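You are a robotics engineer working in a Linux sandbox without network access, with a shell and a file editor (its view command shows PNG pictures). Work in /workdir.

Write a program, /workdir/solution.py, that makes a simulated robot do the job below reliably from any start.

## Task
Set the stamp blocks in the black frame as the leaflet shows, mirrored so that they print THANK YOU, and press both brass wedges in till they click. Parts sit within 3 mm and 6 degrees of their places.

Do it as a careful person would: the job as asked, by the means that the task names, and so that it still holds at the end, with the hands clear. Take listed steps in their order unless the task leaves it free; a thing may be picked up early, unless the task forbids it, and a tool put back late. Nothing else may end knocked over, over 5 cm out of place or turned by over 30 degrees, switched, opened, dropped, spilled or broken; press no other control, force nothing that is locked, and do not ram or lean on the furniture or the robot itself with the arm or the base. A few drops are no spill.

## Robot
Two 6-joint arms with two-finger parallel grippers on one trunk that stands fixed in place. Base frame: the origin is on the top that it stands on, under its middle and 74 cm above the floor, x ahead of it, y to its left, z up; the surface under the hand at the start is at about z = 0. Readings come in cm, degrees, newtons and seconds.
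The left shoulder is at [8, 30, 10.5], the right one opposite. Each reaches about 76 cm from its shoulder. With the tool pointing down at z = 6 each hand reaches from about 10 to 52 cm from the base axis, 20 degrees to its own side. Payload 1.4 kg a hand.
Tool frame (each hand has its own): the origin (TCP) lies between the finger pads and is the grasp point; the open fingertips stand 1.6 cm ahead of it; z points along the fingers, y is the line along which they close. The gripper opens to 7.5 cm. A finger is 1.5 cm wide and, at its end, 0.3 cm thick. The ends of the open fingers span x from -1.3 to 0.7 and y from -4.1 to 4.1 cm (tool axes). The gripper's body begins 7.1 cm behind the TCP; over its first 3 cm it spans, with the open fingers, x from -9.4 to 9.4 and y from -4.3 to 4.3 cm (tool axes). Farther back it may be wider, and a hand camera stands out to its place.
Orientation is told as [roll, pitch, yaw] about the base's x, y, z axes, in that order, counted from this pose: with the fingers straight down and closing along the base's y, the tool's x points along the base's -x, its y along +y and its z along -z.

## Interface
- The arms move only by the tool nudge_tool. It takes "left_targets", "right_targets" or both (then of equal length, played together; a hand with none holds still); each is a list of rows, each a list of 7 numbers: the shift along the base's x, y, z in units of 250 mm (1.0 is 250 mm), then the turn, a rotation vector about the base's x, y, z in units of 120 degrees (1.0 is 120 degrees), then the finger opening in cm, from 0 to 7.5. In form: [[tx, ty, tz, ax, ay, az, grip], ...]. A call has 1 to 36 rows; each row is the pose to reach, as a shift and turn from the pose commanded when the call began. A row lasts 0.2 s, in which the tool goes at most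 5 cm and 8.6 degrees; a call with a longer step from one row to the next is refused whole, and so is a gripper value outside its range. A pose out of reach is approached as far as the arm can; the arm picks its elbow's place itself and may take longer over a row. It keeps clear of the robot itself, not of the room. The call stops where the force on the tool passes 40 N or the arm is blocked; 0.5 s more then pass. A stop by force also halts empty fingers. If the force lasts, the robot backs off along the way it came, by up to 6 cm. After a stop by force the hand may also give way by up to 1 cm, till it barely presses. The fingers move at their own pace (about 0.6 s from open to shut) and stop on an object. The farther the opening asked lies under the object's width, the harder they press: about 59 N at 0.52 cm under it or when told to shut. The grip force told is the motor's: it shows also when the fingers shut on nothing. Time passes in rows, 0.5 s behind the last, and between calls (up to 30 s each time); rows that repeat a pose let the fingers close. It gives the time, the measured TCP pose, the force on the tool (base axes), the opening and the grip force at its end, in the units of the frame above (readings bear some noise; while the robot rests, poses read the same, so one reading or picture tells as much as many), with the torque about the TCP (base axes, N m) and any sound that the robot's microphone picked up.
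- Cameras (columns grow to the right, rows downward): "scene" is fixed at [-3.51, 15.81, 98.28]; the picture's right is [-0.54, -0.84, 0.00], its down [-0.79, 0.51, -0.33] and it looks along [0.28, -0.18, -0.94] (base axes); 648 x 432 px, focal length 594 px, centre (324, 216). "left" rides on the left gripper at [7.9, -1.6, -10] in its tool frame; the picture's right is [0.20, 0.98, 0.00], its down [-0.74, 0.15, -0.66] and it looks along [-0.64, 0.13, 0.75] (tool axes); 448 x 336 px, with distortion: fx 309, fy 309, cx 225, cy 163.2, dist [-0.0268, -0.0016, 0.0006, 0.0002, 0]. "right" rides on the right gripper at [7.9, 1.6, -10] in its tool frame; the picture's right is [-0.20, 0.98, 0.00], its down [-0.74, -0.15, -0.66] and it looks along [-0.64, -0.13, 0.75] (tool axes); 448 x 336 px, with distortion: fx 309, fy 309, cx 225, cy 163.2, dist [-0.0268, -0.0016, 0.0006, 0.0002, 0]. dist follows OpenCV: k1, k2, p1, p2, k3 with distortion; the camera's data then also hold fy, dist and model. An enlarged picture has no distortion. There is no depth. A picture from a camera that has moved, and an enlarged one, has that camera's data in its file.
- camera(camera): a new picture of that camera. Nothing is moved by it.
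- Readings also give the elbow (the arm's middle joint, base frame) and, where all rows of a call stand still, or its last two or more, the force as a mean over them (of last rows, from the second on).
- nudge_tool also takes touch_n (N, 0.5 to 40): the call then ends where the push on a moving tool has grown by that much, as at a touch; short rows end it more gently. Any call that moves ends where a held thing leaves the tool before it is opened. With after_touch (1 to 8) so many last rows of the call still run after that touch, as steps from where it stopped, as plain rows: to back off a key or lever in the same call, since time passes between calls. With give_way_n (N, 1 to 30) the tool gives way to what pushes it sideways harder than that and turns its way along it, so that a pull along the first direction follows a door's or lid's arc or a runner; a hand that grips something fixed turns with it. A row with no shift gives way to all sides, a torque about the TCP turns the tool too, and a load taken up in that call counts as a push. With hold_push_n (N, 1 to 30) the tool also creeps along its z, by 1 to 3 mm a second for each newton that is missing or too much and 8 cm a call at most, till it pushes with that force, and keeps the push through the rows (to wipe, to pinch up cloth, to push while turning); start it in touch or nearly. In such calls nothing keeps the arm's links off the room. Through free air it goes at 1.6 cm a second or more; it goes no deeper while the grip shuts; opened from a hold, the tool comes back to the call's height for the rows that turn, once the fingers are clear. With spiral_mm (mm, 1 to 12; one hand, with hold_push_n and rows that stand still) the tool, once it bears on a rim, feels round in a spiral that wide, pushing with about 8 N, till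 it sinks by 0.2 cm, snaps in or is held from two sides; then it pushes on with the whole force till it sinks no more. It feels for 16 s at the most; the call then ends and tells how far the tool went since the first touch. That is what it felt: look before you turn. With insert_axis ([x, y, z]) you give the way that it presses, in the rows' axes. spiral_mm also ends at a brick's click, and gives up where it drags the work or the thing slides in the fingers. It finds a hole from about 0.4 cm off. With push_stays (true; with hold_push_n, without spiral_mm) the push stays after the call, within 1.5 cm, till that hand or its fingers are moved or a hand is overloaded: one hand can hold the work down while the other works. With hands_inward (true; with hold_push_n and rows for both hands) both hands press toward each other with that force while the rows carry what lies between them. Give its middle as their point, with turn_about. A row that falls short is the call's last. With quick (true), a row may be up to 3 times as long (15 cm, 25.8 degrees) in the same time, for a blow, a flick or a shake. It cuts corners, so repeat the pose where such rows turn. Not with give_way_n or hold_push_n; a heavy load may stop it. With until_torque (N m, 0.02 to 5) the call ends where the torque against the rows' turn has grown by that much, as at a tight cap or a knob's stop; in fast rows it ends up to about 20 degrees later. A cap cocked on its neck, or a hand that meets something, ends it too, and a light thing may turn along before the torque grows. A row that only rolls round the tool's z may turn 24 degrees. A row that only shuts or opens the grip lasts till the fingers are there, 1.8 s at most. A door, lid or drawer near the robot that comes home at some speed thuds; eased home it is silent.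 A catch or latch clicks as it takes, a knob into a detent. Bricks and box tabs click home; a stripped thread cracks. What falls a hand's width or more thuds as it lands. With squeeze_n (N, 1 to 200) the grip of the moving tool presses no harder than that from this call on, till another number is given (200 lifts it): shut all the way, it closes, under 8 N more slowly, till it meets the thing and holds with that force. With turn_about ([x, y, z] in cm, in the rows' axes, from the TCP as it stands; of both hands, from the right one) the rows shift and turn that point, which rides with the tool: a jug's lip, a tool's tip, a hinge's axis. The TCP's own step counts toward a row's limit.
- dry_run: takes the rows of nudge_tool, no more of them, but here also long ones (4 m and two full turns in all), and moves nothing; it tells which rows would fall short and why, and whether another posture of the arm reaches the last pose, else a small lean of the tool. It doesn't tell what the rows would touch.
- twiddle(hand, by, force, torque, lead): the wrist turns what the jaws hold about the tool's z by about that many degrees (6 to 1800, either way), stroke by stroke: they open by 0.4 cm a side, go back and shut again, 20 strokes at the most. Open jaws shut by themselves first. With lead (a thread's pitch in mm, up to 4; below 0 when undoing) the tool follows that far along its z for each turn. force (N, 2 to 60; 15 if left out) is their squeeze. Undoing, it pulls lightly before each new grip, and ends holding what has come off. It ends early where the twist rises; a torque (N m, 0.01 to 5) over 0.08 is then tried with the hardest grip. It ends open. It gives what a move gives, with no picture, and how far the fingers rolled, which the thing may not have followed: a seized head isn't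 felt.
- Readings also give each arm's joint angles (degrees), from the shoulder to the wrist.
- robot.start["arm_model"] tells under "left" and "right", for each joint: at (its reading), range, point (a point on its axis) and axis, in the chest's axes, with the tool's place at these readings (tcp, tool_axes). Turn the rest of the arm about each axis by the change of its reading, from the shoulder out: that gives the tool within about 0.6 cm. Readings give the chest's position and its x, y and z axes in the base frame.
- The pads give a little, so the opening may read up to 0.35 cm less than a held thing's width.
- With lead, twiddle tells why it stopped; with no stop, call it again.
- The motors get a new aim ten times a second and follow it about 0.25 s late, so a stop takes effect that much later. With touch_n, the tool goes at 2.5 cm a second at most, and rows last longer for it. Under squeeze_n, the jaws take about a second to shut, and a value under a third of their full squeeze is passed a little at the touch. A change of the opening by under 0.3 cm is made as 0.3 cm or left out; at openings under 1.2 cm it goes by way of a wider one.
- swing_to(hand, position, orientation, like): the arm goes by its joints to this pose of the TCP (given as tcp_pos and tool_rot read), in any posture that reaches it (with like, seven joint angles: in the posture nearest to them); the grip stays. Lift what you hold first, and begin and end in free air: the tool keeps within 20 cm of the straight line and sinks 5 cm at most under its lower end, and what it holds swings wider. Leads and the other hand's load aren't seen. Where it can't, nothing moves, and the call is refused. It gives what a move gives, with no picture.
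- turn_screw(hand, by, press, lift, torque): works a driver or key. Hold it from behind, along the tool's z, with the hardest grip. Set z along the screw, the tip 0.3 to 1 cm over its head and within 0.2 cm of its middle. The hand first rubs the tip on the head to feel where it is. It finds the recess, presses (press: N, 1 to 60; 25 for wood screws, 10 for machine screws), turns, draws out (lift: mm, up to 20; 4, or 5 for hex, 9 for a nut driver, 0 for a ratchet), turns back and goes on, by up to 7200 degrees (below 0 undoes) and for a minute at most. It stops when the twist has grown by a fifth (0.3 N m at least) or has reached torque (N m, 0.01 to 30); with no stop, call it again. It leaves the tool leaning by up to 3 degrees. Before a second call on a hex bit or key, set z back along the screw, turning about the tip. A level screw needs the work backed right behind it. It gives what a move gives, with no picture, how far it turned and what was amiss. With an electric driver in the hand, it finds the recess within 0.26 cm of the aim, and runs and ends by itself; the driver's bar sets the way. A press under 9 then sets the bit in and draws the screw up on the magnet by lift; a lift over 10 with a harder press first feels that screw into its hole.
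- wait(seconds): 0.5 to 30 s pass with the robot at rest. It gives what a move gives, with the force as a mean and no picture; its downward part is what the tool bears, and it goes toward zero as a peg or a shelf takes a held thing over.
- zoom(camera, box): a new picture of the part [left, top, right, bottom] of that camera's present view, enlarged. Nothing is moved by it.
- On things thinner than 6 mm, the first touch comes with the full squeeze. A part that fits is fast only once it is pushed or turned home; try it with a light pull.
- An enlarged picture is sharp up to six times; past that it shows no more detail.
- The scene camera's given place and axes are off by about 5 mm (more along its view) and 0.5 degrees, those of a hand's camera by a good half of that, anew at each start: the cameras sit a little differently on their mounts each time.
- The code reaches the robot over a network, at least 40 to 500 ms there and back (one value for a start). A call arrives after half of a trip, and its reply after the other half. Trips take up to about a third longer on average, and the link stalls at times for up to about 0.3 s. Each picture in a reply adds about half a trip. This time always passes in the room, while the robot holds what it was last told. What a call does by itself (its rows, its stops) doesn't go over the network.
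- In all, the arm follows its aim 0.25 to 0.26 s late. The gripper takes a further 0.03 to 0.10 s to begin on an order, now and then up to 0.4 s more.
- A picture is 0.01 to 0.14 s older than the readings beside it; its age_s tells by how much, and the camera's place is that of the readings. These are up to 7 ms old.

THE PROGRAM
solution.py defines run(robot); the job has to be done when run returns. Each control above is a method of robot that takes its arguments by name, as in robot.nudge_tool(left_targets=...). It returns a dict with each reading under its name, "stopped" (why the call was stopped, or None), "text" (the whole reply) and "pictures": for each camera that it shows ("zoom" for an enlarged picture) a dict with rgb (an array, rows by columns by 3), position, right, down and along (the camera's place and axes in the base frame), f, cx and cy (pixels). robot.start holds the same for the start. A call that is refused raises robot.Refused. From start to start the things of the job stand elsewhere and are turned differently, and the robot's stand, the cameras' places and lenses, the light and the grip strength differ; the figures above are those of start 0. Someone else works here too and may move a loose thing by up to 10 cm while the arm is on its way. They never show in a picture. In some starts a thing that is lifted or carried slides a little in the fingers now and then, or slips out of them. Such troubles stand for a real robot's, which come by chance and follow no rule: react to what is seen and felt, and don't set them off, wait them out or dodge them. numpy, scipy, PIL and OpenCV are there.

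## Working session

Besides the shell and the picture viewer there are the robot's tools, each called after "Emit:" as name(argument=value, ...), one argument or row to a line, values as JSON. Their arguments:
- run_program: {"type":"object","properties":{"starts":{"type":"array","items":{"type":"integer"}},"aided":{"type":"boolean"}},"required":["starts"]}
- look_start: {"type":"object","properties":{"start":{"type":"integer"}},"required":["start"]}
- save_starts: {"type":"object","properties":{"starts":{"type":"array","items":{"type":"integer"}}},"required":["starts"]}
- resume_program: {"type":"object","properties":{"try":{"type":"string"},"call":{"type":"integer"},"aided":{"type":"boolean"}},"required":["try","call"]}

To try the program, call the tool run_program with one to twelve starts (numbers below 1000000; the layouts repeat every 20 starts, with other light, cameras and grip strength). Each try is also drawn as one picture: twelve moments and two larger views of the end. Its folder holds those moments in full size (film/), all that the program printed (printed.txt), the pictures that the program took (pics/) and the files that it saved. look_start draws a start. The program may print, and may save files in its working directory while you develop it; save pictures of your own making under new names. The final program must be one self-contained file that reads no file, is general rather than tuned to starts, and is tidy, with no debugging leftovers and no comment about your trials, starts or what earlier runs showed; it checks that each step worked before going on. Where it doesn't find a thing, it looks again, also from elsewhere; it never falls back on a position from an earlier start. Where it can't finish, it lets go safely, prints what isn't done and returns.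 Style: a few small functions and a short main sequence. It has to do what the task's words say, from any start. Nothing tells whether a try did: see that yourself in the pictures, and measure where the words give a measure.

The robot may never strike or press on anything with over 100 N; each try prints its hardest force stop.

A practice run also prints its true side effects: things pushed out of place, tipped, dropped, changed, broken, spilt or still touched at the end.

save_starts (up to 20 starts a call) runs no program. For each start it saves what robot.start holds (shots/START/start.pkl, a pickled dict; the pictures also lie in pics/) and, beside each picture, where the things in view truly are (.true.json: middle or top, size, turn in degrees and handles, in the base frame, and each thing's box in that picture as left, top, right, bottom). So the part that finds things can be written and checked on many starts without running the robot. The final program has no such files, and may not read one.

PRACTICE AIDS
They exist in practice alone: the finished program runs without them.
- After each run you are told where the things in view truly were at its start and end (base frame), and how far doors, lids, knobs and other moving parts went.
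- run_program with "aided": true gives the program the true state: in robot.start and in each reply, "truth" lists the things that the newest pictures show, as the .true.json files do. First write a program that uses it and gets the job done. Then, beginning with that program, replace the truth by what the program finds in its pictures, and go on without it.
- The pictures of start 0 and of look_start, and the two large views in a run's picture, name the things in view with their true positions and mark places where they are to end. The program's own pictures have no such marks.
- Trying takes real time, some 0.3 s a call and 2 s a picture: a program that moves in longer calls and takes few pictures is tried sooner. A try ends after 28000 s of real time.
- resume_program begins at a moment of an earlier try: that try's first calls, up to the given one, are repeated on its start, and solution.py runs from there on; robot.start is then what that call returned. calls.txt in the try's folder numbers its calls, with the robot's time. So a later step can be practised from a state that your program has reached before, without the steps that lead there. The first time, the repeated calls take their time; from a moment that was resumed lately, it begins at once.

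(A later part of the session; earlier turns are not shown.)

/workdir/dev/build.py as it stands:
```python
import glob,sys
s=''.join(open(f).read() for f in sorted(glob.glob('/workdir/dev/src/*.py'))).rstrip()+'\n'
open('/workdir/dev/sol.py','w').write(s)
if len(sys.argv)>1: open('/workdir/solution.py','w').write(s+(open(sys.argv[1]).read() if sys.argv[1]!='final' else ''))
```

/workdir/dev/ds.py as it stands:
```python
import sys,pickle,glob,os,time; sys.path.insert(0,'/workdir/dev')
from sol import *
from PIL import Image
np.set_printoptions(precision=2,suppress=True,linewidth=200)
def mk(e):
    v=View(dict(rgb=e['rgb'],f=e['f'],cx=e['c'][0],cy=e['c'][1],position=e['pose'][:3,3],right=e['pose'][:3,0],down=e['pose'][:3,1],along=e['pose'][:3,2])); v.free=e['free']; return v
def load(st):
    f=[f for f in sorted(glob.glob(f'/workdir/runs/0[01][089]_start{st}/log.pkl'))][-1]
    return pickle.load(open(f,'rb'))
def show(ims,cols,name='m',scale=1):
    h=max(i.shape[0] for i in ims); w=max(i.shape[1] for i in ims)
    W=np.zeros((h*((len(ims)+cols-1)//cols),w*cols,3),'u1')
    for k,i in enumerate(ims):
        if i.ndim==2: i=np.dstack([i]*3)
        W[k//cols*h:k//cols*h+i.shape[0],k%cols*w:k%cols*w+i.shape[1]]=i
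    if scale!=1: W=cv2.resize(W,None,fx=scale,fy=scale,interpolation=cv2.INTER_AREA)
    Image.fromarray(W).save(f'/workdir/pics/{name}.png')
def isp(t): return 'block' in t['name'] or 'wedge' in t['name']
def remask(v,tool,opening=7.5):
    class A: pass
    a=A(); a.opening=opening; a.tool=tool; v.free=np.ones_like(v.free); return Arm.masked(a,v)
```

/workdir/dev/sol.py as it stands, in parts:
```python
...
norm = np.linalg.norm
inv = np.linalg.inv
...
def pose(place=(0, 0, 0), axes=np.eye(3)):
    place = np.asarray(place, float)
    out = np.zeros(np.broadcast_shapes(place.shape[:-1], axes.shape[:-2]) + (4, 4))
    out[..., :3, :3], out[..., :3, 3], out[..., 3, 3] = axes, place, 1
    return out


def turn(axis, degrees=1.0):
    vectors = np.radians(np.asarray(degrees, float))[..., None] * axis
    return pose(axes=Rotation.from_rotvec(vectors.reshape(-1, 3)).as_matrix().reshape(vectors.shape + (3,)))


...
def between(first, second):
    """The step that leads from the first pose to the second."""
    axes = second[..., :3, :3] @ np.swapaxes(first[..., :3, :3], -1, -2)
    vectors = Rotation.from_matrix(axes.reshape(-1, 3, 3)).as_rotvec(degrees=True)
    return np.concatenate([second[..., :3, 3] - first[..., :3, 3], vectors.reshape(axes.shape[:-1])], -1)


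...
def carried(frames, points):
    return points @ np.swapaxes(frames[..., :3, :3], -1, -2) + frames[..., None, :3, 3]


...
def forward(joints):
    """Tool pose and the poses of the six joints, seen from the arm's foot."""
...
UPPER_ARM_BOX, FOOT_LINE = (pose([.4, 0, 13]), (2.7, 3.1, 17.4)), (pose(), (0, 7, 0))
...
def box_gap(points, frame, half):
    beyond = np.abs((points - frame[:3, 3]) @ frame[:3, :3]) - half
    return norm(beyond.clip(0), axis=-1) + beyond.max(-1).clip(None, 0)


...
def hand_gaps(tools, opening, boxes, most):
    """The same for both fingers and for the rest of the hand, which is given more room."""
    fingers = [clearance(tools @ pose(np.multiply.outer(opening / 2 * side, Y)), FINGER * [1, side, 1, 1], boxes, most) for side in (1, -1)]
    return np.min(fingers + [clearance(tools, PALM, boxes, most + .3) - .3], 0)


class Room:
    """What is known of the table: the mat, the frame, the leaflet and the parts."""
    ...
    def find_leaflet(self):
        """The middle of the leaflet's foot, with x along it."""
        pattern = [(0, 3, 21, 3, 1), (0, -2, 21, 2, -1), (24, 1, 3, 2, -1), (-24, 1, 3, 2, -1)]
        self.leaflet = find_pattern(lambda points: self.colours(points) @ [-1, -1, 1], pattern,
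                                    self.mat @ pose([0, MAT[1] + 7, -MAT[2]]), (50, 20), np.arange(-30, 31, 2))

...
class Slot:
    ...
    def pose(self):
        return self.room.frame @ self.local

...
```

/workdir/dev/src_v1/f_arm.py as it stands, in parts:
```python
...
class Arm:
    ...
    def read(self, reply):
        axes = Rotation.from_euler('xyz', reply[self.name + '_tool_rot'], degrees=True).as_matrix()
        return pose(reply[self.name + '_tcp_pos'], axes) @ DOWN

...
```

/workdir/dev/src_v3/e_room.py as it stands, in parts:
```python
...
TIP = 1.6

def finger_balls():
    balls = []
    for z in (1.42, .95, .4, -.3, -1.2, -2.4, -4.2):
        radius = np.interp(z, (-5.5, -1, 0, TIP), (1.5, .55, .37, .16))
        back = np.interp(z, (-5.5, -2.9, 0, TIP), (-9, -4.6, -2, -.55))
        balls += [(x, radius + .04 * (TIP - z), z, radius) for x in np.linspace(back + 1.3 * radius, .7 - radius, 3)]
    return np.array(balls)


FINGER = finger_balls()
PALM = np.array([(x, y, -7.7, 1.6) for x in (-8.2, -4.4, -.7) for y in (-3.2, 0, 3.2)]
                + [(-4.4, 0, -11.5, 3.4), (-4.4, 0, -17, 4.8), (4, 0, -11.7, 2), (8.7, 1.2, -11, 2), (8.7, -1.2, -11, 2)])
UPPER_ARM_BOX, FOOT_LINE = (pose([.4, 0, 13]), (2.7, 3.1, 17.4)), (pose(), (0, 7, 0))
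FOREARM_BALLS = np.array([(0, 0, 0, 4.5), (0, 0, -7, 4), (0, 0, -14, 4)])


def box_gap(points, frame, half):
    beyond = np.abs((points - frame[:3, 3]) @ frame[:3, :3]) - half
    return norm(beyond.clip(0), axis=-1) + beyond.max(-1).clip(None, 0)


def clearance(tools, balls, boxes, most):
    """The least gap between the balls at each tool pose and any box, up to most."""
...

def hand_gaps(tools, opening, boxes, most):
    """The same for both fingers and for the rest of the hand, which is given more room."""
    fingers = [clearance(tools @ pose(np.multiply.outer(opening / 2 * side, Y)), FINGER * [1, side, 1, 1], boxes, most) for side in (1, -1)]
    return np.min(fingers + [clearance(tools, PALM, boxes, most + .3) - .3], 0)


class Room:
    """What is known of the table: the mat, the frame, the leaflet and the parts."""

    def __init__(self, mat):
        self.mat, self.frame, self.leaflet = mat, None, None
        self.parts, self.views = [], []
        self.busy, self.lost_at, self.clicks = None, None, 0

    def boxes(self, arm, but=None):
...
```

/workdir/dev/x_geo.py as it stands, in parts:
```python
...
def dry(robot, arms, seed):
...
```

View /workdir/pics/m.png

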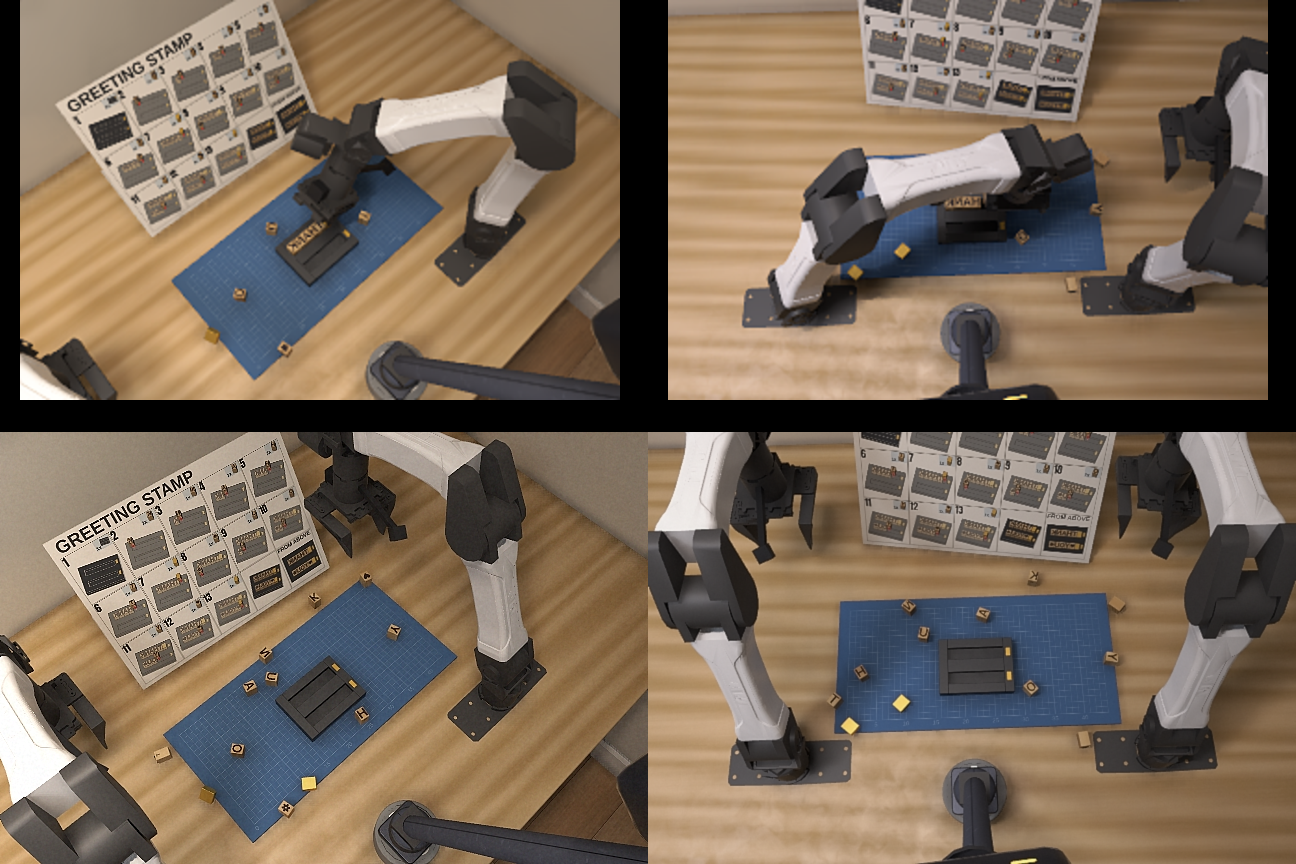

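```bash
cd /workdir/dev && cat > t_leaf.py <<'E'
from t_plan import *
def one(st):
    D=load(st); room=Room(D['mat']); room.views=[remask(mk(e),e['tool']) for e in D['log']]; room.find_leaflet()
    t=[t for t in D['truth'] if t['name']=='leaflet']
    if not t: return None
    t=t[0]; T=D['W']@pose([*t['centre'][:2],0])@turn(Z,t['yaw'])@pose([0,-t['size'][1]/2,0])
    return between(pose(),inv(T)@room.leaflet)[[0,1,5]], t['size']
for st,r in enumerate(Pool(2).map(one,range(20))): print(st,r)
E
OMP_NUM_THREADS=1 OPENBLAS_NUM_THREADS=1 python3 t_leaf.py
cat > t_dry5.py <<'E'
from ds import *
import re,collections
out=[]; why=collections.Counter()
for st in (13,14):
    for k,(name,foot,qs,grip,t) in enumerate(pickle.load(open(f'../runs/018_start{st}/dry.pkl','rb'))):
        m=np.array([1,1,1,1,1,1]) if name=='left' else np.array([-1,1,1,1,-1,-1])
        if 'every row' in t: short=[]
        elif 'REFUSED' in t: why['refused']+=1; continue
        else:
            g=re.search(r'short: row ([^(]*)\((.*?);',t); short=[int(x) for x in re.findall(r'\d+',g.group(1))]; why[g.group(2)[7:].strip()]+=1
            if k<12: print(t[:330])
        out.append((qs*m,grip,7.5 if k<=650 else 3,short,name,foot[:3,3]))
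print(why,len(out)); pickle.dump(out,open('dry2.pkl','wb')); print(np.bincount([o[3][0] if o[3] else 0 for o in out]))
E
python3 t_dry5.py
```

```text
0 (array([-0.25,  0.33, -1.  ]), [42.0, 19.3, 26.5])
1 (array([-0.23,  0.44, -1.  ]), [42.0, 19.3, 26.5])
2 (array([-0.57,  0.6 ,  0.  ]), [42.0, 19.3, 26.5])
3 (array([-0.74,  0.45, -1.  ]), [42.0, 19.3, 26.5])
4 (array([-0.08,  0.56,  0.  ]), [42.0, 19.3, 26.5])
5 (array([-0.3 ,  0.57,  0.  ]), [42.0, 19.3, 26.5])
6 (array([-0.31,  0.45,  0.  ]), [42.0, 19.3, 26.5])
7 (array([ 0.24,  0.29, -1.  ]), [42.0, 19.3, 26.5])
8 (array([0.12, 0.27, 0.  ]), [42.0, 19.3, 26.5])
9 (array([-0.38,  0.13, -1.  ]), [42.0, 19.3, 26.5])
10 (array([-0.45,  0.28, -1.  ]), [42.0, 19.3, 26.5])
11 (array([0.17, 0.2 , 0.  ]), [42.0, 19.3, 26.5])
12 (array([-0.38,  0.51,  0.  ]), [42.0, 19.3, 26.5])
13 (array([-0.43,  0.34, -1.  ]), [42.0, 19.3, 26.5])
14 (array([-0.23,  0.41,  0.  ]), [42.0, 19.3, 26.5])
15 (array([-0.5 ,  0.26,  0.  ]), [42.0, 19.3, 26.5])
16 (array([0.15, 0.8 , 1.  ]), [42.0, 19.3, 26.5])
17 (array([ 0.06,  0.2 , -1.  ]), [42.0, 19.3, 26.5])
18 (array([-0.42,  0.32,  0.  ]), [42.0, 19.3, 26.5])
19 (array([-0.23,  0.19,  1.  ]), [42.0, 19.3, 26.5])
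right hand would fall short: row 13, 14, 15, 16, 31, 32, 33, 34, 35 (row 13: the arm would meet the robot's body; short by 0.4 cm and 0.0 degrees; no clear posture reaches the last pose from here; it does with the tool turned by [-14.0, 5.0, 4.0] degrees about the base axes)
left hand would fall short: row 28, 29, 30, 31, 32, 33, 34, 35 (row 28: the arm would meet the robot's body; short by 0.7 cm and 0.0 degrees; no clear posture reaches the last pose from here)
right hand would fall short: row 32, 33, 34, 35 (row 32: the arm would meet the robot's body; short by 0.7 cm and 0.0 degrees; no clear posture reaches the last pose from here; it does with the tool turned by [-13.0, 6.0, 3.0] degrees about the base axes)
left hand would fall short: row 23, 24, 25, 26, 27, 28, 29, 30, 31, 32, 33, 34, 35 (row 23: the arm would meet the robot's body; short by 0.7 cm and 0.0 degrees; no clear posture reaches the last pose from here; it does with the tool turned by [29.0, -6.0, 3.0] degrees about the base axes)
right hand would fall short: row 27, 28, 29, 30, 31, 32, 33, 34, 35 (row 27: the arm would meet the robot's body; short by 0.3 cm and 0.0 degrees; no clear posture reaches the last pose from here)
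left hand would fall short: row 24, 25, 26, 27, 28, 29, 30, 31, 32, 33, 34, 35 (row 24: the arm would meet the robot's body; short by 0.5 cm and 0.0 degrees; no clear posture reaches the last pose from here)
right hand would fall short: row 25, 26, 27, 28, 29, 30, 31, 32, 33, 34, 35 (row 25: the arm would meet the robot's body; short by 0.3 cm and 0.0 degrees; no clear posture reaches the last pose from here)
left hand would fall short: row 23, 24, 25, 26, 27, 28, 29, 30, 31, 32, 33, 34, 35 (row 23: the arm would meet the robot's body; short by 0.3 cm and 0.0 degrees; no clear posture reaches the last pose from here)
right hand would fall short: row 27, 28, 29, 30, 31, 32, 33, 34, 35 (row 27: the arm would meet the robot's body; short by 0.7 cm and 0.0 degrees; no clear posture reaches the last pose from here; it does with the tool turned by [4.0, 30.0, -1.0] degrees about the base axes)
left hand would fall short: row 21, 22, 23, 24, 25, 26, 27, 28, 29, 30, 31, 32, 33, 34, 35 (row 21: the arm would meet the robot's body; short by 0.6 cm and 0.0 degrees; no clear posture reaches the last pose from here)
right hand would fall short: row 23, 24, 25, 26, 27, 28, 29, 30, 31, 32, 33, 34, 35 (row 23: the arm would meet the robot's body; short by 0.4 cm and 0.0 degrees; no clear posture reaches the last pose from here; it does with the tool turned by [-30.0, -3.0, -1.0] degrees about the base axes)
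left hand would fall short: row 20, 21, 22, 23, 24, 25, 26, 27, 28, 29, 30, 31, 32, 33, 34, 35 (row 20: the arm would meet the robot's body; short by 0.7 cm and 0.0 degrees; no clear posture reaches the last pose from here)
right hand would fall short: row 34, 35 (row 34: the arm would meet the robot's body; short by 0.7 cm and 0.0 degrees; no clear posture reaches the last pose from here; it does with the tool turned by [-11.0, -10.0, -3.0] degrees about the base axes)
left hand would fall short: row 22, 23, 24, 25, 26, 27, 28, 29, 30, 31, 32, 33, 34, 35 (row 22: the arm would meet the robot's body; short by 0.6 cm and 0.0 degrees; no clear posture reaches the last pose from here)
right hand would fall short: row 18, 19, 20, 21, 22, 23, 24, 25, 26, 27, 28, 29, 30, 31, 32, 33, 34, 35 (row 18: the arm would meet the robot's body; short by 0.8 cm and 0.0 degrees; no clear posture reaches the last pose from here)
left hand would fall short: row 21, 22, 23, 24, 25, 26, 27, 28, 29, 30, 31, 32, 33, 34, 35 (row 21: the arm would meet the robot's body; short by 0.3 cm and 0.0 degrees; no clear posture reaches the last pose from here)
right hand would fall short: row 18, 19, 20, 21, 22, 23, 24, 25, 26, 27, 28, 29, 30, 31, 32, 33, 34, 35 (row 18: the arm would meet the robot's body; short by 0.7 cm and 0.0 degrees; no clear posture reaches the last pose from here)
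left hand would fall short: row 21, 22, 23, 24, 25, 26, 27, 28, 29, 30, 31, 32, 33, 34, 35 (row 21: the arm would meet the robot's body; short by 0.4 cm and 0.0 degrees; no clear posture reaches the last pose from here; it does with the tool turned by [0.0, 28.0, -11.0] degrees about the base axes)
left hand would fall short: row 28, 29, 30, 31, 32, 33, 34, 35 (row 28: the arm would meet the robot's body; short by 0.7 cm and 0.0 degrees; no clear posture reaches the last pose from here; it does with the tool turned by [-13.0, 7.0, 0.0] degrees about the base axes)
right hand would fall short: row 30, 31, 32, 33, 34, 35 (row 30: the arm would meet the robot's body; short by 0.7 cm and 0.0 degrees; no clear posture reaches the last pose from here; it does with the tool turned by [-29.0, 3.0, -6.0] degrees about the base axes)
left hand would fall short: row 22, 23, 24, 25, 26, 27, 28, 29, 30, 31, 32, 33, 34, 35 (row 22: the arm would meet the robot's body; short by 0.8 cm and 0.0 degrees; no clear posture reaches the last pose from here)
Counter({"the arm would meet the robot's body": 1928, 'joint 6 at its end (1 is at the shoulder)': 10, 'joint 4 at its end (1 is at the shoulder)': 1}) 2600
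[661   0   0   0   0   0   0   0   0   0   0   3   8  45  12  27  49  46  91  82  77  78 134  92 110  88 110 115 118  98  96  94 102  93  95  76]
```

```bash
cd /workdir/dev && cat > t_dry6.py <<'E'
from ds import *
import re
from scipy.optimize import least_squares
Bq,Bo,Bs,Oq,Oo=[],[],[],[],[]
for st in (13,14):
    for k,(name,foot,qs,grip,t) in enumerate(pickle.load(open(f'../runs/018_start{st}/dry.pkl','rb'))):
        m=np.array([1,1,1,1,1,1]) if name=='left' else np.array([-1,1,1,1,-1,-1]); now=7.5 if k<=650 else 3
        if 'every row' in t: Oq.append(qs[-1]*m); Oo.append((grip,now)); continue
        g=re.search(r'\(row (\d+): the arm would meet the robot.*?short by ([\d.]+) cm and ([\d.]+)',t)
        if not g or int(g.group(1))<16 or float(g.group(3))>0: continue
        r,s=int(g.group(1))-1,float(g.group(2)); u=r-s/.5; i=int(u)
        Bq.append((qs[i]+(u-i)*(qs[i+1]-qs[i]))*m); Bo.append((grip,now)); Bs.append(s)
Bq,Bo,Oq,Oo=map(np.array,(Bq,Bo,Oq,Oo)); pickle.dump((Bq,Bo,Oq,Oo),open('dry3.pkl','wb'))
print(len(Bq),len(Oq),np.unique(Bs,return_counts=True))
T,K=forward(Bq)
up=hand_gaps(inv(K[:,1])@T,Bo[:,0],[UPPER_ARM_BOX],9); ft=hand_gaps(T,Bo[:,0],[FOOT_LINE],19)-6
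for g in (3,7.5):
  for now in (3,7.5):
    m=(Bo[:,0]==g)&(Bo[:,1]==now)
    print(g,now,'foot',np.percentile(ft[m&(up>3)],[5,25,50,75,95]),(m&(up>3)).sum(),'up',np.percentile(up[m&(ft>3)],[5,25,50,75,95]),(m&(ft>3)).sum())
import plot; print([n for n in dir(plot) if n[0]!='_'])
E
python3 t_dry6.py; cat plot.py
```

```text
1844 661 (array([0.3, 0.4, 0.5, 0.6, 0.7, 0.8, 0.9]), array([220, 329, 390, 358, 375, 170,   2]))
3 3 foot [-1.51 -0.87 -0.23  0.48  1.13] 44 up [-1.65 -0.5   0.19  0.55  0.99] 166
3 7.5 foot [-0.62  0.85  1.62  2.15  5.04] 105 up [-0.91  0.29  0.76  1.97  2.8 ] 261
7.5 3 foot [-3.72 -2.81 -2.13 -1.49  1.15] 6 up [-1.17 -0.27  0.13  0.57  0.97] 75
7.5 7.5 foot [-1.6  -1.04 -0.58  0.14  1.07] 27 up [-1.39 -0.12  0.3   0.57  0.82] 85
['cv2', 'grid', 'np', 'panel']
import numpy as np, cv2
def panel(x,y,c=None,xr=None,yr=None,size=(260,200),title=''):
    im=np.full((size[1],size[0],3),255,np.uint8); x=np.array(x); y=np.array(y)
    xr=xr or (x.min(),x.max()); yr=yr or (y.min(),y.max())
    P=lambda a,b:(int((a-xr[0])/(xr[1]-xr[0]+1e-9)*(size[0]-10)+5),int((yr[1]-b)/(yr[1]-yr[0]+1e-9)*(size[1]-10)+5))
    cv2.line(im,P(xr[0],0),P(xr[1],0),(200,200,200)); cv2.line(im,P(0,yr[0]),P(0,yr[1]),(200,200,200))
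    cols=[(255,0,0),(0,160,0),(0,0,255),(200,0,200),(0,150,200),(0,0,0)]
    for k,(a,b) in enumerate(zip(x,y)):
        if np.isfinite(a+b): cv2.circle(im,P(a,b),2,cols[0 if c is None else int(c[k])%6],-1)
    cv2.putText(im,'%s y %.2f..%.2f'%(title,*yr),(4,12),0,.4,(0,0,0)); cv2.rectangle(im,(0,0),(size[0]-1,size[1]-1),(0,0,0))
    return im
def grid(rows,f='/workdir/pics/m.png'): cv2.imwrite(f,np.vstack([np.hstack(r) for r in rows]))
```

```bash
cd /workdir/dev && cat > t_dry7.py <<'E'
from ds import *
from scipy.optimize import least_squares
np.set_printoptions(precision=2,suppress=True,linewidth=220)
Bq,Bo,Oq,Oo=pickle.load(open('dry3.pkl','rb'))
HAND=dict(tipa=[.5,.2,1.4,.2],tipb=[-.4,.2,1.4,.2],rear=[-8.6,1.3,-5.9,.8],root=[0,1.5,-5.5,1.],plate=[-8.2,3.2,-7.7,1.4],plate2=[-.7,3.2,-7.7,1.4],cam=[8.7,-1.6,-11,1.7],cyl=[-4.4,0,-12,3],wr=[-4.4,0,-17,3.5])
BODY=dict(plate=[0,0,0,3.5,10,.5,2.],column=[0,0,3,1,1,3,4.],sh=[2,0,10.5,2,3,2,3.],up=[0,0,13,1.7,2,15,2.],trunk=[-6,-30,0,3,3,90,3.])
def points(H,op):
    out={}
    def P(v,s,fing): return np.c_[np.full(len(op),v[0]),s*(v[1]+fing*op/2),np.full(len(op),v[2]),np.full(len(op),v[3])]
    for n,v in H.items():
        if n in('tipa','tipb','rear','root'): out[n]=[P(v,s,1) for s in (1,-1)]
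        elif n.startswith('plate'): out[n]=[P(v,s,0) for s in (1,-1)]
        else: out[n]=[P(v,1,0)]
    mix=lambda a,b,ts:[x*(1-t)+y*t for x,y in zip(out[a],out[b]) for t in ts]
    out['slant']=mix('tipb','rear',(.25,.5,.75)); out['edge']=mix('tipa','root',(.33,.66)); out['plate3']=mix('plate','plate2',(.5,))+[(out['plate'][0]+out['plate'][1])/2]
    return [n for n,v in out.items() for _ in v],np.stack([p for v in out.values() for p in v],1)
def unpack(x):
    k=4*len(HAND); return dict(zip(HAND,x[:k].reshape(-1,4))),dict(zip(BODY,x[k:].reshape(-1,7)))
def prep(q):
    T,K=forward(q); return dict(plate=T,column=T,trunk=T,sh=inv(K[:,0])@T,up=inv(K[:,1])@T)
PB,PO=prep(Bq),prep(Oq)
def gaps(x,P,op):
    H,B=unpack(x); names,pts=points(H,op)
    return names,np.stack([box_gap(carried(P[n],pts[...,:3]),pose(b[:3]),np.abs(b[3:6]))-b[6]-pts[...,3] for n,b in B.items()],1)
x0=np.r_[np.ravel(list(HAND.values())),np.ravel(list(BODY.values()))]
w=np.r_[np.full(4*len(HAND),1.),np.full(7*len(BODY),.1)]; w[:8]=5
def res(x): return np.r_[gaps(x,PB,Bo[:,1])[1].min((1,2)),gaps(x,PO,Oo[:,1])[1].min((1,2)).clip(None,-.5)+.5,(x-x0)*w]
if __name__=='__main__':
    r=least_squares(res,x0,loss='soft_l1',f_scale=.3,max_nfev=40); x=r.x; H,B=unpack(x)
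    for d in (H,B):
        for n,v in d.items(): print(n,v)
    names,g=gaps(x,PB,Bo[:,1]); e=g.min((1,2)); print(np.percentile(e,[1,5,25,50,75,95,99]))
    a=g.reshape(len(g),-1).argmin(1); bi,pi=np.unravel_index(a,g.shape[1:]); names=np.array(names)
    for i,b in enumerate(BODY):
        print(b,[(str(n),int(m.sum()),round(float(e[m].std()),2)) for n in dict.fromkeys(names) for m in [(bi==i)&(names[pi]==n)] if m.any()])
    pickle.dump(x,open('dryfit.pkl','wb'))
E
time python3 t_dry7.py
```

```text
tipa [0.7  0.14 1.23 0.24]
tipb [-0.39  0.2   1.38  0.18]
rear [-7.71  1.21 -6.46  1.53]
root [-0.48  1.34 -6.39  1.42]
plate [-8.18  2.99 -8.05  1.29]
plate2 [-0.67  3.12 -7.67  1.26]
cam [  8.35  -1.91 -11.06   1.56]
cyl [ -3.89  -0.01 -12.44   2.88]
wr [ -4.76  -0.11 -17.35   3.19]
plate [-10.93  -0.42   4.56  16.82  10.7   -2.3   -1.6 ]
column [-0.45 -0.46  3.89 -3.5  10.78  2.4  -0.35]
sh [ 1.   -0.33 10.39  3.14  0.49  0.79  2.75]
up [-1.31  0.06 13.92  0.77  0.03 14.08  5.09]
trunk [ -4.87 -29.22   0.     4.13   3.78  90.    -1.35]
[-0.8  -0.49 -0.16  0.    0.15  0.44  0.66]
plate [('tipa', 19, 0.26), ('tipb', 8, 0.2), ('rear', 32, 0.31), ('root', 51, 0.34), ('plate', 14, 0.3), ('plate2', 4, 0.24), ('cam', 28, 0.34), ('cyl', 3, 0.31), ('slant', 71, 0.25), ('edge', 110, 0.24), ('plate3', 6, 0.3)]
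column [('tipa', 40, 0.26), ('tipb', 28, 0.14), ('rear', 13, 0.37), ('root', 29, 0.32), ('plate', 1, 0.0), ('plate2', 2, 0.09), ('cam', 40, 0.28), ('wr', 2, 0.02), ('slant', 57, 0.24), ('edge', 84, 0.23), ('plate3', 5, 0.3)]
sh [('rear', 63, 0.21), ('root', 189, 0.19), ('plate', 9, 0.21), ('plate2', 74, 0.18), ('cam', 162, 0.15), ('cyl', 21, 0.23), ('wr', 14, 0.1), ('slant', 43, 0.25), ('edge', 41, 0.18), ('plate3', 37, 0.22)]
up [('rear', 7, 0.32), ('root', 27, 0.32), ('plate', 4, 0.37), ('plate2', 18, 0.32), ('cam', 477, 0.36), ('edge', 4, 0.12), ('plate3', 4, 0.15)]
trunk [('tipa', 1, 0.0), ('cam', 1, 0.0), ('wr', 1, 0.0)]
real	1m2.453s
user	1m5.452s
sys	0m0.079s
```

```bash
cd /workdir/dev && sed -i 's/^BODY=.*/BODY=dict(plate=[0,0,3,3.5,10,3,.1],sh=[2,0,10.5,3.2,3.4,3.4,.3],up=[0,0,13,3.,3.,17,1.],trunk=[-6,-30,0,3,3,90,.5])/; s/column=T,//' t_dry7.py && time python3 t_dry7.py
```

```text
tipa [1.04 0.22 1.38 0.19]
tipb [-0.37  0.3   1.34  0.18]
rear [-8.13  1.74 -6.41  1.54]
root [-0.74  1.01 -6.17  2.28]
plate [-8.3   2.81 -7.84  1.72]
plate2 [-0.8   3.37 -7.85  1.5 ]
cam [  8.27  -1.99 -11.31   1.93]
cyl [ -3.93  -0.03 -12.05   3.47]
wr [ -4.55  -0.09 -16.87   3.45]
plate [-0.15 -0.33  4.31  2.38  8.71  0.37  1.58]
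sh [ 1.41  2.86 11.07  2.61 -0.36  1.55  0.13]
up [-1.58 -0.13 14.89  1.44 -0.   15.11  4.54]
trunk [ -8.83 -30.88  -0.     0.17   2.12  90.    -0.08]
[-0.82 -0.54 -0.18  0.01  0.18  0.45  0.78]
plate [('tipa', 60, 0.3), ('tipb', 24, 0.41), ('rear', 52, 0.64), ('root', 96, 0.37), ('plate', 8, 0.42), ('plate2', 2, 0.11), ('cam', 68, 0.39), ('cyl', 4, 0.04), ('wr', 1, 0.0), ('slant', 122, 0.29), ('edge', 193, 0.28), ('plate3', 11, 0.39)]
sh [('cam', 2, 0.43)]
up [('rear', 75, 0.22), ('root', 255, 0.22), ('plate', 5, 0.21), ('plate2', 87, 0.22), ('cam', 637, 0.35), ('cyl', 24, 0.24), ('wr', 17, 0.11), ('slant', 36, 0.19), ('edge', 33, 0.16), ('plate3', 32, 0.16)]
trunk []
real	0m47.838s
user	0m51.231s
sys	0m0.047s
```

```bash
cd /workdir/dev && cat > t_dry8.py <<'E'
from ds import *
from scipy.spatial import cKDTree
Bq,Bo,Oq,Oo=pickle.load(open('dry3.pkl','rb'))
q=np.r_[Bq,Oq]; op=np.r_[Bo[:,1],Oo[:,1]]; T,K=forward(q)
def seg(a,b,n=14): return np.linspace(a,b,n)
pts=[]
for s in (1,-1):
    for y0,y1 in ((0,.2),(.35,2.0)):
        P=np.r_[seg([.7,y0,1.6],[.7,y1+.2,-6]),seg([-.55,y0,1.6],[-2,(y0*3+y1)/4,0],5),seg([-2,(y0*3+y1)/4,0],[-4.6,(y0+y1)/2,-2.9],6),seg([-4.6,(y0+y1)/2,-2.9],[-9.4,y1,-5.4],6)]
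        pts.append(P[None]*[1,s,1]+np.outer(op/2*s,Y)[:,None])
cam=np.array([[10.2,-1.25,-10.9],[8.7,-1.7,-10],[8.7,-2.8,-11],[8.7,-.5,-11],[8.7,-1.7,-12.2]])
pts.append(np.broadcast_to(cam,(len(q),)+cam.shape)); pts=np.concatenate(pts,1)
W=carried(T,pts).reshape(-1,3); U=carried(inv(K[:,1])@T,pts).reshape(-1,3); iscam=np.tile(np.arange(pts.shape[1])>=pts.shape[1]-5,len(q))
def panel(P,c,i,j,title,o=(0,0)):
    im=np.full((420,420,3),255,np.uint8); s=14
    for k in range(-15,16): 
        cv2.line(im,(210+k*s,0),(210+k*s,420),(170,)*3 if k%5==0 else (235,)*3); cv2.line(im,(0,210+k*s),(420,210+k*s),(170,)*3 if k%5==0 else (235,)*3)
    for p,cc in zip(P,c): cv2.circle(im,(int(210+(p[i]-o[0])*s),int(210-(p[j]-o[1])*s)),1,(0,0,255) if cc else (255,0,0),-1)
    cv2.putText(im,title,(4,14),0,.5,(0,0,0)); return im
def sel(P,m,*a,**k): return panel(P[m],iscam[m],*a,**k)
r1=[sel(W,W[:,2]<2.5,0,1,'xy z<2.5'),sel(W,(W[:,2]>2.5)&(W[:,2]<5),0,1,'xy z 2.5-5'),sel(W,(np.abs(W[:,0])<2.5),1,2,'yz |x|<2.5',o=(0,10)),sel(W,(W[:,1]<-5)&(W[:,1]>-9),0,2,'xz y -9..-5',o=(0,10))]
r2=[sel(U,(U[:,2]>-2)&(U[:,2]<3),0,1,'U xy z-2..3'),sel(U,(U[:,2]>3)&(U[:,2]<9),0,1,'U xy 3..9'),sel(U,(U[:,2]>9),0,1,'U xy >9'),sel(U,np.abs(U[:,1])<2,0,2,'U xz',o=(0,8))]
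cv2.imwrite('../pics/m.png',np.vstack([np.hstack(r1),np.hstack(r2)]))
E
python3 t_dry8.py
```

```text
(no output)
```

View /workdir/pics/m.png

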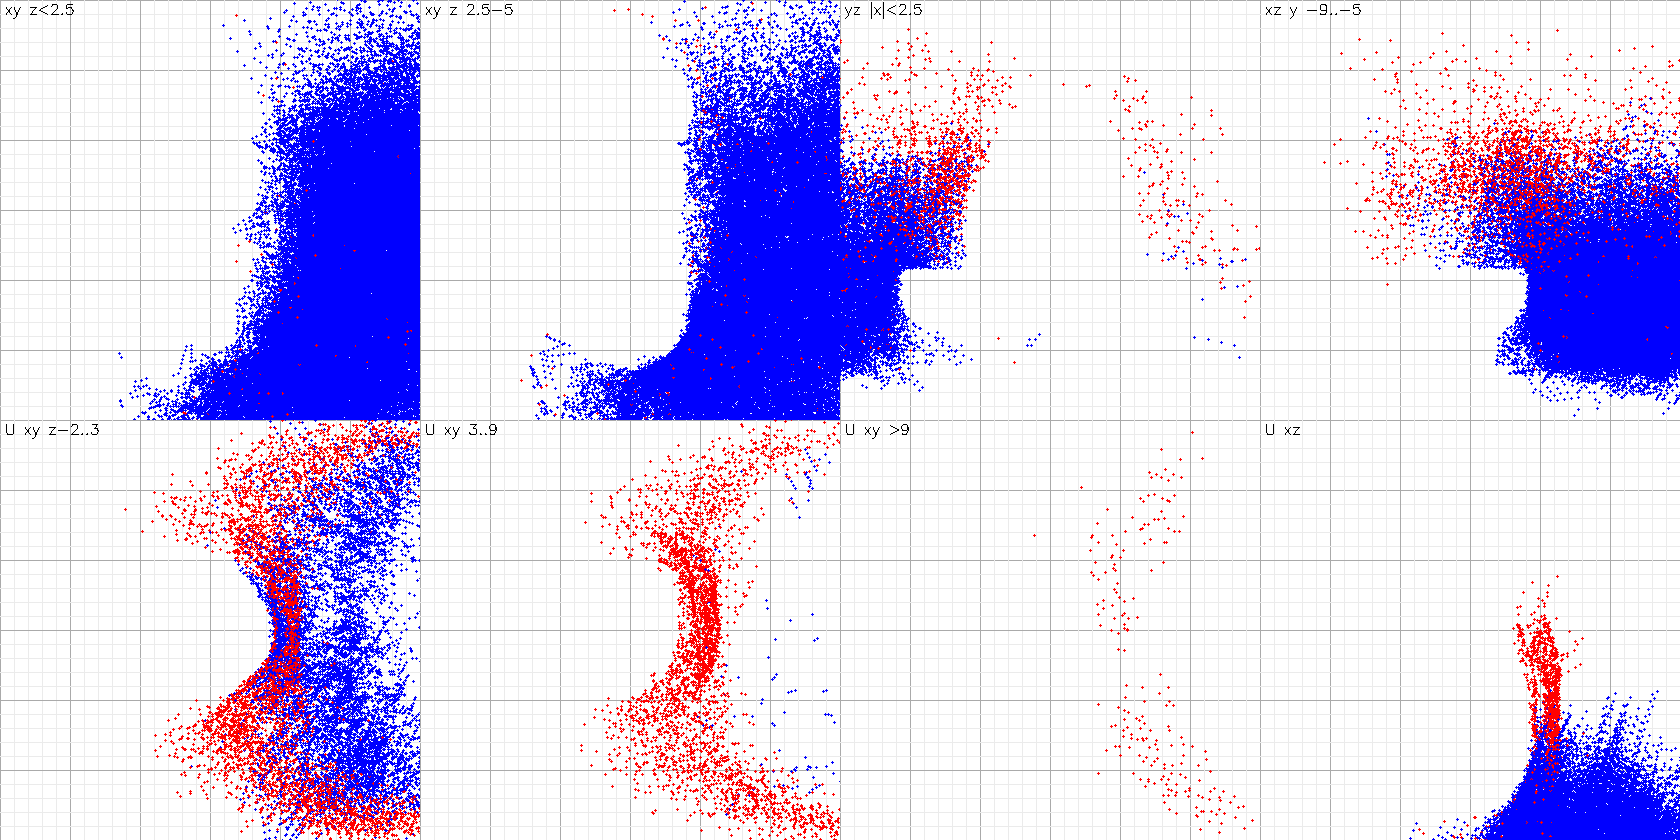

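```bash
cd /workdir && python3 - <<'E'
import re
p='dev/src/e_room.py'; s=open(p).read()
old=s[s.index('def finger_balls():'):s.index('def box_gap(')]
new='''def finger_balls():
    balls = [(-9.2, 1.8, -5.4, .3)]
    for z in (1.42, .95, .4, -.3, -1.2, -2.4, -4.2):
        radius = np.interp(z, (-5.5, -1, 0, TIP), (1.5, .55, .37, .16))
        back = np.interp(z, (-5.2, TIP), (-9.4, -.55)) + 1.6 * radius
        balls += [(x, radius + .04 * (TIP - z), z, radius) for x in np.linspace(back, .7 - radius, 3)]
    return np.array(balls)


FINGER = finger_balls()
PALM = np.array([(x, y, -7.7, 1.9) for x in (-8.2, -4.4, -.7) for y in (-3.2, 0, 3.2)]
                + [(-4.4, 0, -11.5, 3.7), (-4.4, 0, -17, 4.4), (4, -.8, -11.7, 2), (8.6, -1.5, -11.5, 2)])
FOREARM_BALLS = np.array([(0, 0, 0, 4.5), (0, 0, -7, 4), (0, 0, -14, 4)])
UPPER_ARM_BOX, FOOT_BOX = (pose([0, 0, 13]), (0, 0, 13)), (pose([0, 0, 4]), (2.5, 9.3, .3))


'''
s=s.replace(old,new)
old=s[s.index('def hand_gaps('):s.index('class Room:')]
new='''def hand_gaps(tools, side, opening, boxes, most):
    """The same for both fingers and the rest of the left (1) or right (-1) hand."""
    fingers = [clearance(tools @ pose(np.multiply.outer(opening / 2 * way, Y)), FINGER * [1, way, 1, 1], boxes, most) for way in (1, -1)]
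    return np.min(fingers + [clearance(tools, PALM * [1, side, 1, 1], boxes, most)], 0)


'''
s=s.replace(old,new); open(p,'w').write(s)
E
python3 dev/build.py; cd dev; cat > t_dry9.py <<'E'
from ds import *
from scipy.optimize import least_squares
np.set_printoptions(precision=2,suppress=True,linewidth=220)
Bq,Bo,Oq,Oo=pickle.load(open('dry3.pkl','rb'))
def prep(q):
    T,K=forward(q); return T,inv(K[:,1])@T
PB,PO=prep(Bq),prep(Oq)
def gaps(x,P,op):
    return np.array([hand_gaps(P[0],1,op,[(pose(x[0]*Z),np.abs(x[1:4]))],30)-x[4],hand_gaps(P[1],1,op,[(pose([x[5],0,x[6]+15]),(abs(x[7]),abs(x[8]),15))],30)-x[9]])
x0=np.array([4,2.5,9.3,.3,1.5,0,0,.3,.3,4.])
def res(x): return np.r_[gaps(x,PB,Bo[:,1]).min(0),gaps(x,PO,Oo[:,1]).min(0).clip(None,-.5)+.5,(x-x0)*.3]
x=least_squares(res,x0,loss='soft_l1',f_scale=.3,max_nfev=40).x; print(x)
g=gaps(x,PB,Bo[:,1])
for i in (0,1): print((g.argmin(0)==i).sum(),np.percentile(g.min(0)[g.argmin(0)==i],[1,5,25,50,75,95,99]))
ok,bad=pickle.load(open('dry.pkl','rb'))
print(np.percentile(gaps(x,prep(ok),7.5).min(0),[0,.1,1,5]))
class R: start=pickle.load(open('/workdir/shots/0/start.pkl','rb'))
gb=gaps(x,prep(bad),7.5).min(0); print(len(bad),(gb<.5).sum()); print(np.c_[bad,gb][(gb>.5)&(bad[:,0]>-81)])
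E
time python3 t_dry9.py
```

```text
[ 3.75  1.47  8.28  0.    2.77  0.05 -0.83  0.18  0.26  3.91]
651 [-1.18 -0.65 -0.27  0.    0.33  0.79  1.05]
1193 [-1.04 -0.82 -0.33  0.02  0.32  0.94  1.31]
[-1.16 -0.7   0.03  1.34]
160 105
[[-79.98 -17.14 145.52  21.66 -15.33 -24.64   1.67]
 [-44.14 -19.99 137.84  63.42   0.65 -27.07   0.51]
 [-31.04 -34.6  145.58  63.55 -24.23 -65.11   0.54]
 [-47.84 -42.85 145.09  66.89 -33.86 -70.98   0.61]
 [-78.4   16.28 104.91  55.42   6.41  62.04  16.31]
 [-70.29  -7.15 138.04  15.65 -37.86 -42.89   9.12]
 [-37.29 -22.64 143.84  62.74   4.64 -48.74   0.72]
 [-79.22  15.73 104.83  48.83  17.58  52.73  18.91]
 [-74.29  -2.54 128.72  53.72  -0.71  96.07   7.23]
 [-54.71  17.78 122.4   83.51  -6.18   1.26   0.84]]
real	0m5.996s
user	0m7.307s
sys	0m0.101s
```

```bash
cd /workdir
python3 - <<'E'
import re,glob
import numpy as np
np.set_printoptions(precision=2,suppress=True,linewidth=200)
R=[]
for f in sorted(glob.glob('runs/017_start*/dbg.txt')):
    name=''
    for l in open(f):
        if '====' in l: name=l.split()[4]
        if 'see_load' in l:
            a=[np.array([float(x) for x in g.split()]) for g in re.findall(r'\[(.*?)\]',l)]
            t=re.search(r'tilt (\d+)/(\d+)',l)
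            if len(a)==3: R.append((f[14:-8],l.split()[0],name,a[0].max(),a[1][:3],a[2],t.group(0)))
print(len(R))
for w in (0,1):
    S=[r for r in R if (r[2]=='wedge')==w]
    print(np.percentile([r[3] for r in S],[1,5,25,50,75]),np.percentile([np.linalg.norm(r[5]) for r in S],[50,75,90,95,99]))
for r in R:
    if r[3]<.3 or np.linalg.norm(r[5])>.25 or np.linalg.norm(r[4][[0,2]])>.25: print(*r)
E
cat dev/t_col.py dev/t_load3.py
```

```text
369
[0.05 0.52 0.82 0.98 1.11] [0.1  0.16 0.23 0.27 0.39]
[0.21 0.6  0.87 1.06 1.2 ] [0.11 0.15 0.19 0.24 0.26]
1 316 wedge 0.21 [-0.05 -0.13  0.04] [ 0.13 -0.1  -0.17] tilt 1/0
10 148 A 1.22 [-0.14  0.05 -0.21] [0.03 0.09 0.16] tilt 0/1
10 200 H -0.08 [0.02 0.08 0.01] [-0.07 -0.15 -0.1 ] tilt 0/0
10 208 H 0.14 [-0.02 -0.06  0.01] [-0.   -0.15 -0.13] tilt 0/0
10 258 T 0.86 [ 0.03  0.01 -0.13] [-0.07 -0.06  0.25] tilt 1/0
10 324 wedge 1.32 [ 0.02 -0.   -0.03] [-0.11 -0.25  0.14] tilt 0/0
11 129 N 0.92 [ 0.02  0.01 -0.04] [-0.1  -0.18  0.24] tilt 0/1
11 191 H 0.76 [ 0.04 -0.03 -0.05] [-0.05 -0.12  0.23] tilt 1/1
11 295 T 0.75 [ 0.04  0.02 -0.1 ] [-0.09 -0.17  0.18] tilt 0/1
11 485 O 0.56 [-0.01 -0.01 -0.21] [-0.13 -0.11  0.21] tilt 0/0
11 597 wedge 1.42 [-0.13 -0.04 -0.22] [0.08 0.13 0.14] tilt 89/89
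12 100 K -0.02 [-0.04  0.21 -0.06] [-0.   -0.13 -0.2 ] tilt 0/0
12 402 T 0.34 [0.05 0.12 0.02] [-0.16  0.23 -0.13] tilt 1/1
3 121 N 0.79 [ 0.02  0.02 -0.08] [-0.11 -0.12  0.29] tilt 0/0
3 142 A 1.25 [-0.13  0.13 -0.23] [-0.05  0.02  0.1 ] tilt 0/0
4 309 H 1.22 [-0.09 -0.06 -0.24] [ 0.02 -0.02  0.16] tilt 0/0
4 534 U 0.88 [ 0.04  0.02 -0.07] [-0.09 -0.18  0.23] tilt 0/1
5 139 N 0.71 [ 0.03  0.05 -0.06] [-0.11 -0.17  0.24] tilt 0/0
5 196 H 0.57 [ 0.02 -0.06 -0.02] [-0.07 -0.08  0.24] tilt 0/0
6 229 T 0.35 [0.09 0.   0.07] [-0.17  0.32 -0.05] tilt 0/0
6 238 T 0.14 [ 0.04 -0.01 -0.05] [-0.17  0.38 -0.07] tilt 0/0
6 282 wedge 0.19 [-0.08  0.16 -0.01] [-0.04  0.06 -0.15] tilt 0/1
6 290 wedge 0.23 [-0.02  0.01  0.03] [-0.    0.04 -0.13] tilt 0/1
7 117 N 0.87 [ 0.06  0.04 -0.07] [-0.1  -0.19  0.22] tilt 0/1
7 188 H 0.0 [0.02 0.02 0.15] [ 0.02 -0.02 -0.56] tilt 0/1
7 197 H 0.09 [-0.03 -0.03  0.05] [-0.02 -0.   -0.55] tilt 0/0
8 443 heart 0.89 [-0.11 -0.02 -0.24] [-0.03 -0.07  0.12] tilt 1/1
8 451 heart 0.98 [ 0.02  0.03 -0.07] [-0.06 -0.14  0.21] tilt 1/0
9 81 K 0.86 [-0.03  0.04  0.07] [ 0.01 -0.04 -0.27] tilt 0/8
9 218 H 0.66 [-0.01  0.11 -0.14] [-0.09 -0.13  0.22] tilt 0/0
9 228 H 0.53 [ 0.01  0.   -0.03] [-0.08 -0.13  0.26] tilt 0/0
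9 290 wedge 1.06 [-0.05  0.05 -0.06] [-0.15 -0.2   0.06] tilt 0/1
9 340 wedge 1.08 [-0.   -0.01  0.  ] [-0.11 -0.17  0.16] tilt 0/1
from ds import *
def recs(f):
    with open(f,'rb') as h:
        while True:
            try: yield pickle.load(h)
            except EOFError: return
def mkv(r):
    rgb=cv2.imdecode(r['png'],1); return mk(dict(rgb=rgb,f=r['f'],c=r['c'],pose=r['pose'],free=np.unpackbits(r['free']).reshape(rgb.shape[:2])))
if __name__=='__main__':
  out={0:[],1:[]}
  def add(v,P,w):
    pts=P+lattice(*[np.linspace(-.45,.45,5)]*3); pts=pts[v.shows(pts)]
    if len(pts)<100: return
    r,g,b=sample(v.shade,v.pixels(pts)).T
    out[w].append([np.mean(g-b>.58)*1.2+.4*np.mean(g>5.55)]+[np.mean(2*g-r-b>t) for t in (.15,.2,.25,.3)]+[np.mean(g-b-.5*(r-g)>t) for t in (.3,.35,.4)]+[np.median(r),np.median(g),np.median(b)])
  for st in range(20):
    D=load(st)
    for e in D['log']:
        for z in e['zooms']:
            t=D['truth'][z['i']]; add(mk(z),carried(D['W'],np.array([t['centre']],float))[0],int('wedge' in t['name']))
  for f in glob.glob('/workdir/runs/012_*/views.pkl'):
    for r in recs(f):
        if r['kind']=='find':
            T=[t for t in r['truth'] if isp(t)]
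            if not T: continue
            P=carried(r['W'],np.array([t['centre'] for t in T],float)); i=norm(P-r['place'],axis=1).argmin()
            if norm(P[i]-r['place'])<1.5: add(mkv(r),P[i],int('wedge' in T[i]['name']))
  for w in (0,1): print(w,len(out[w])); print(np.percentile(out[w],[0,1,3,10,50,90,97,99,100],axis=0))
from t_load2 import *
def draw(v,shape,T,col,im):
    p,h,w=shape.edges(T,v.eye)
    for a,b in zip(v.pixels((p-h*.5)[w>0]),v.pixels((p+h*.5)[w>0])): cv2.line(im,tuple(int(x) for x in a*16),tuple(int(x) for x in b*16),col,1,cv2.LINE_AA,4)
S1=lattice([0],[-.15,0,.15],[0,.4])
E=np.array([variant(R,1,.15,.15,S1,.25) for R in rows]); ims=[]
for i in np.argsort(-norm(E[:,:3],axis=1))[:12]:
    R=rows[i]; v=R['v']; im=v.rgb.copy(); sh=WEDGE if R['wedge'] else BLOCK
    draw(v,sh,R['f'],(255,0,0),im); draw(v,sh,pose(R['c'],R['f'][:3,:3]),(0,255,0),im)
    cv2.putText(im,'%d %d %s'%(R['st'],R['call'],E[i,[0,1,2,4]]),(4,16),0,.5,(255,255,255),1); ims.append(im[:,50:400])
show(ims,4)
```

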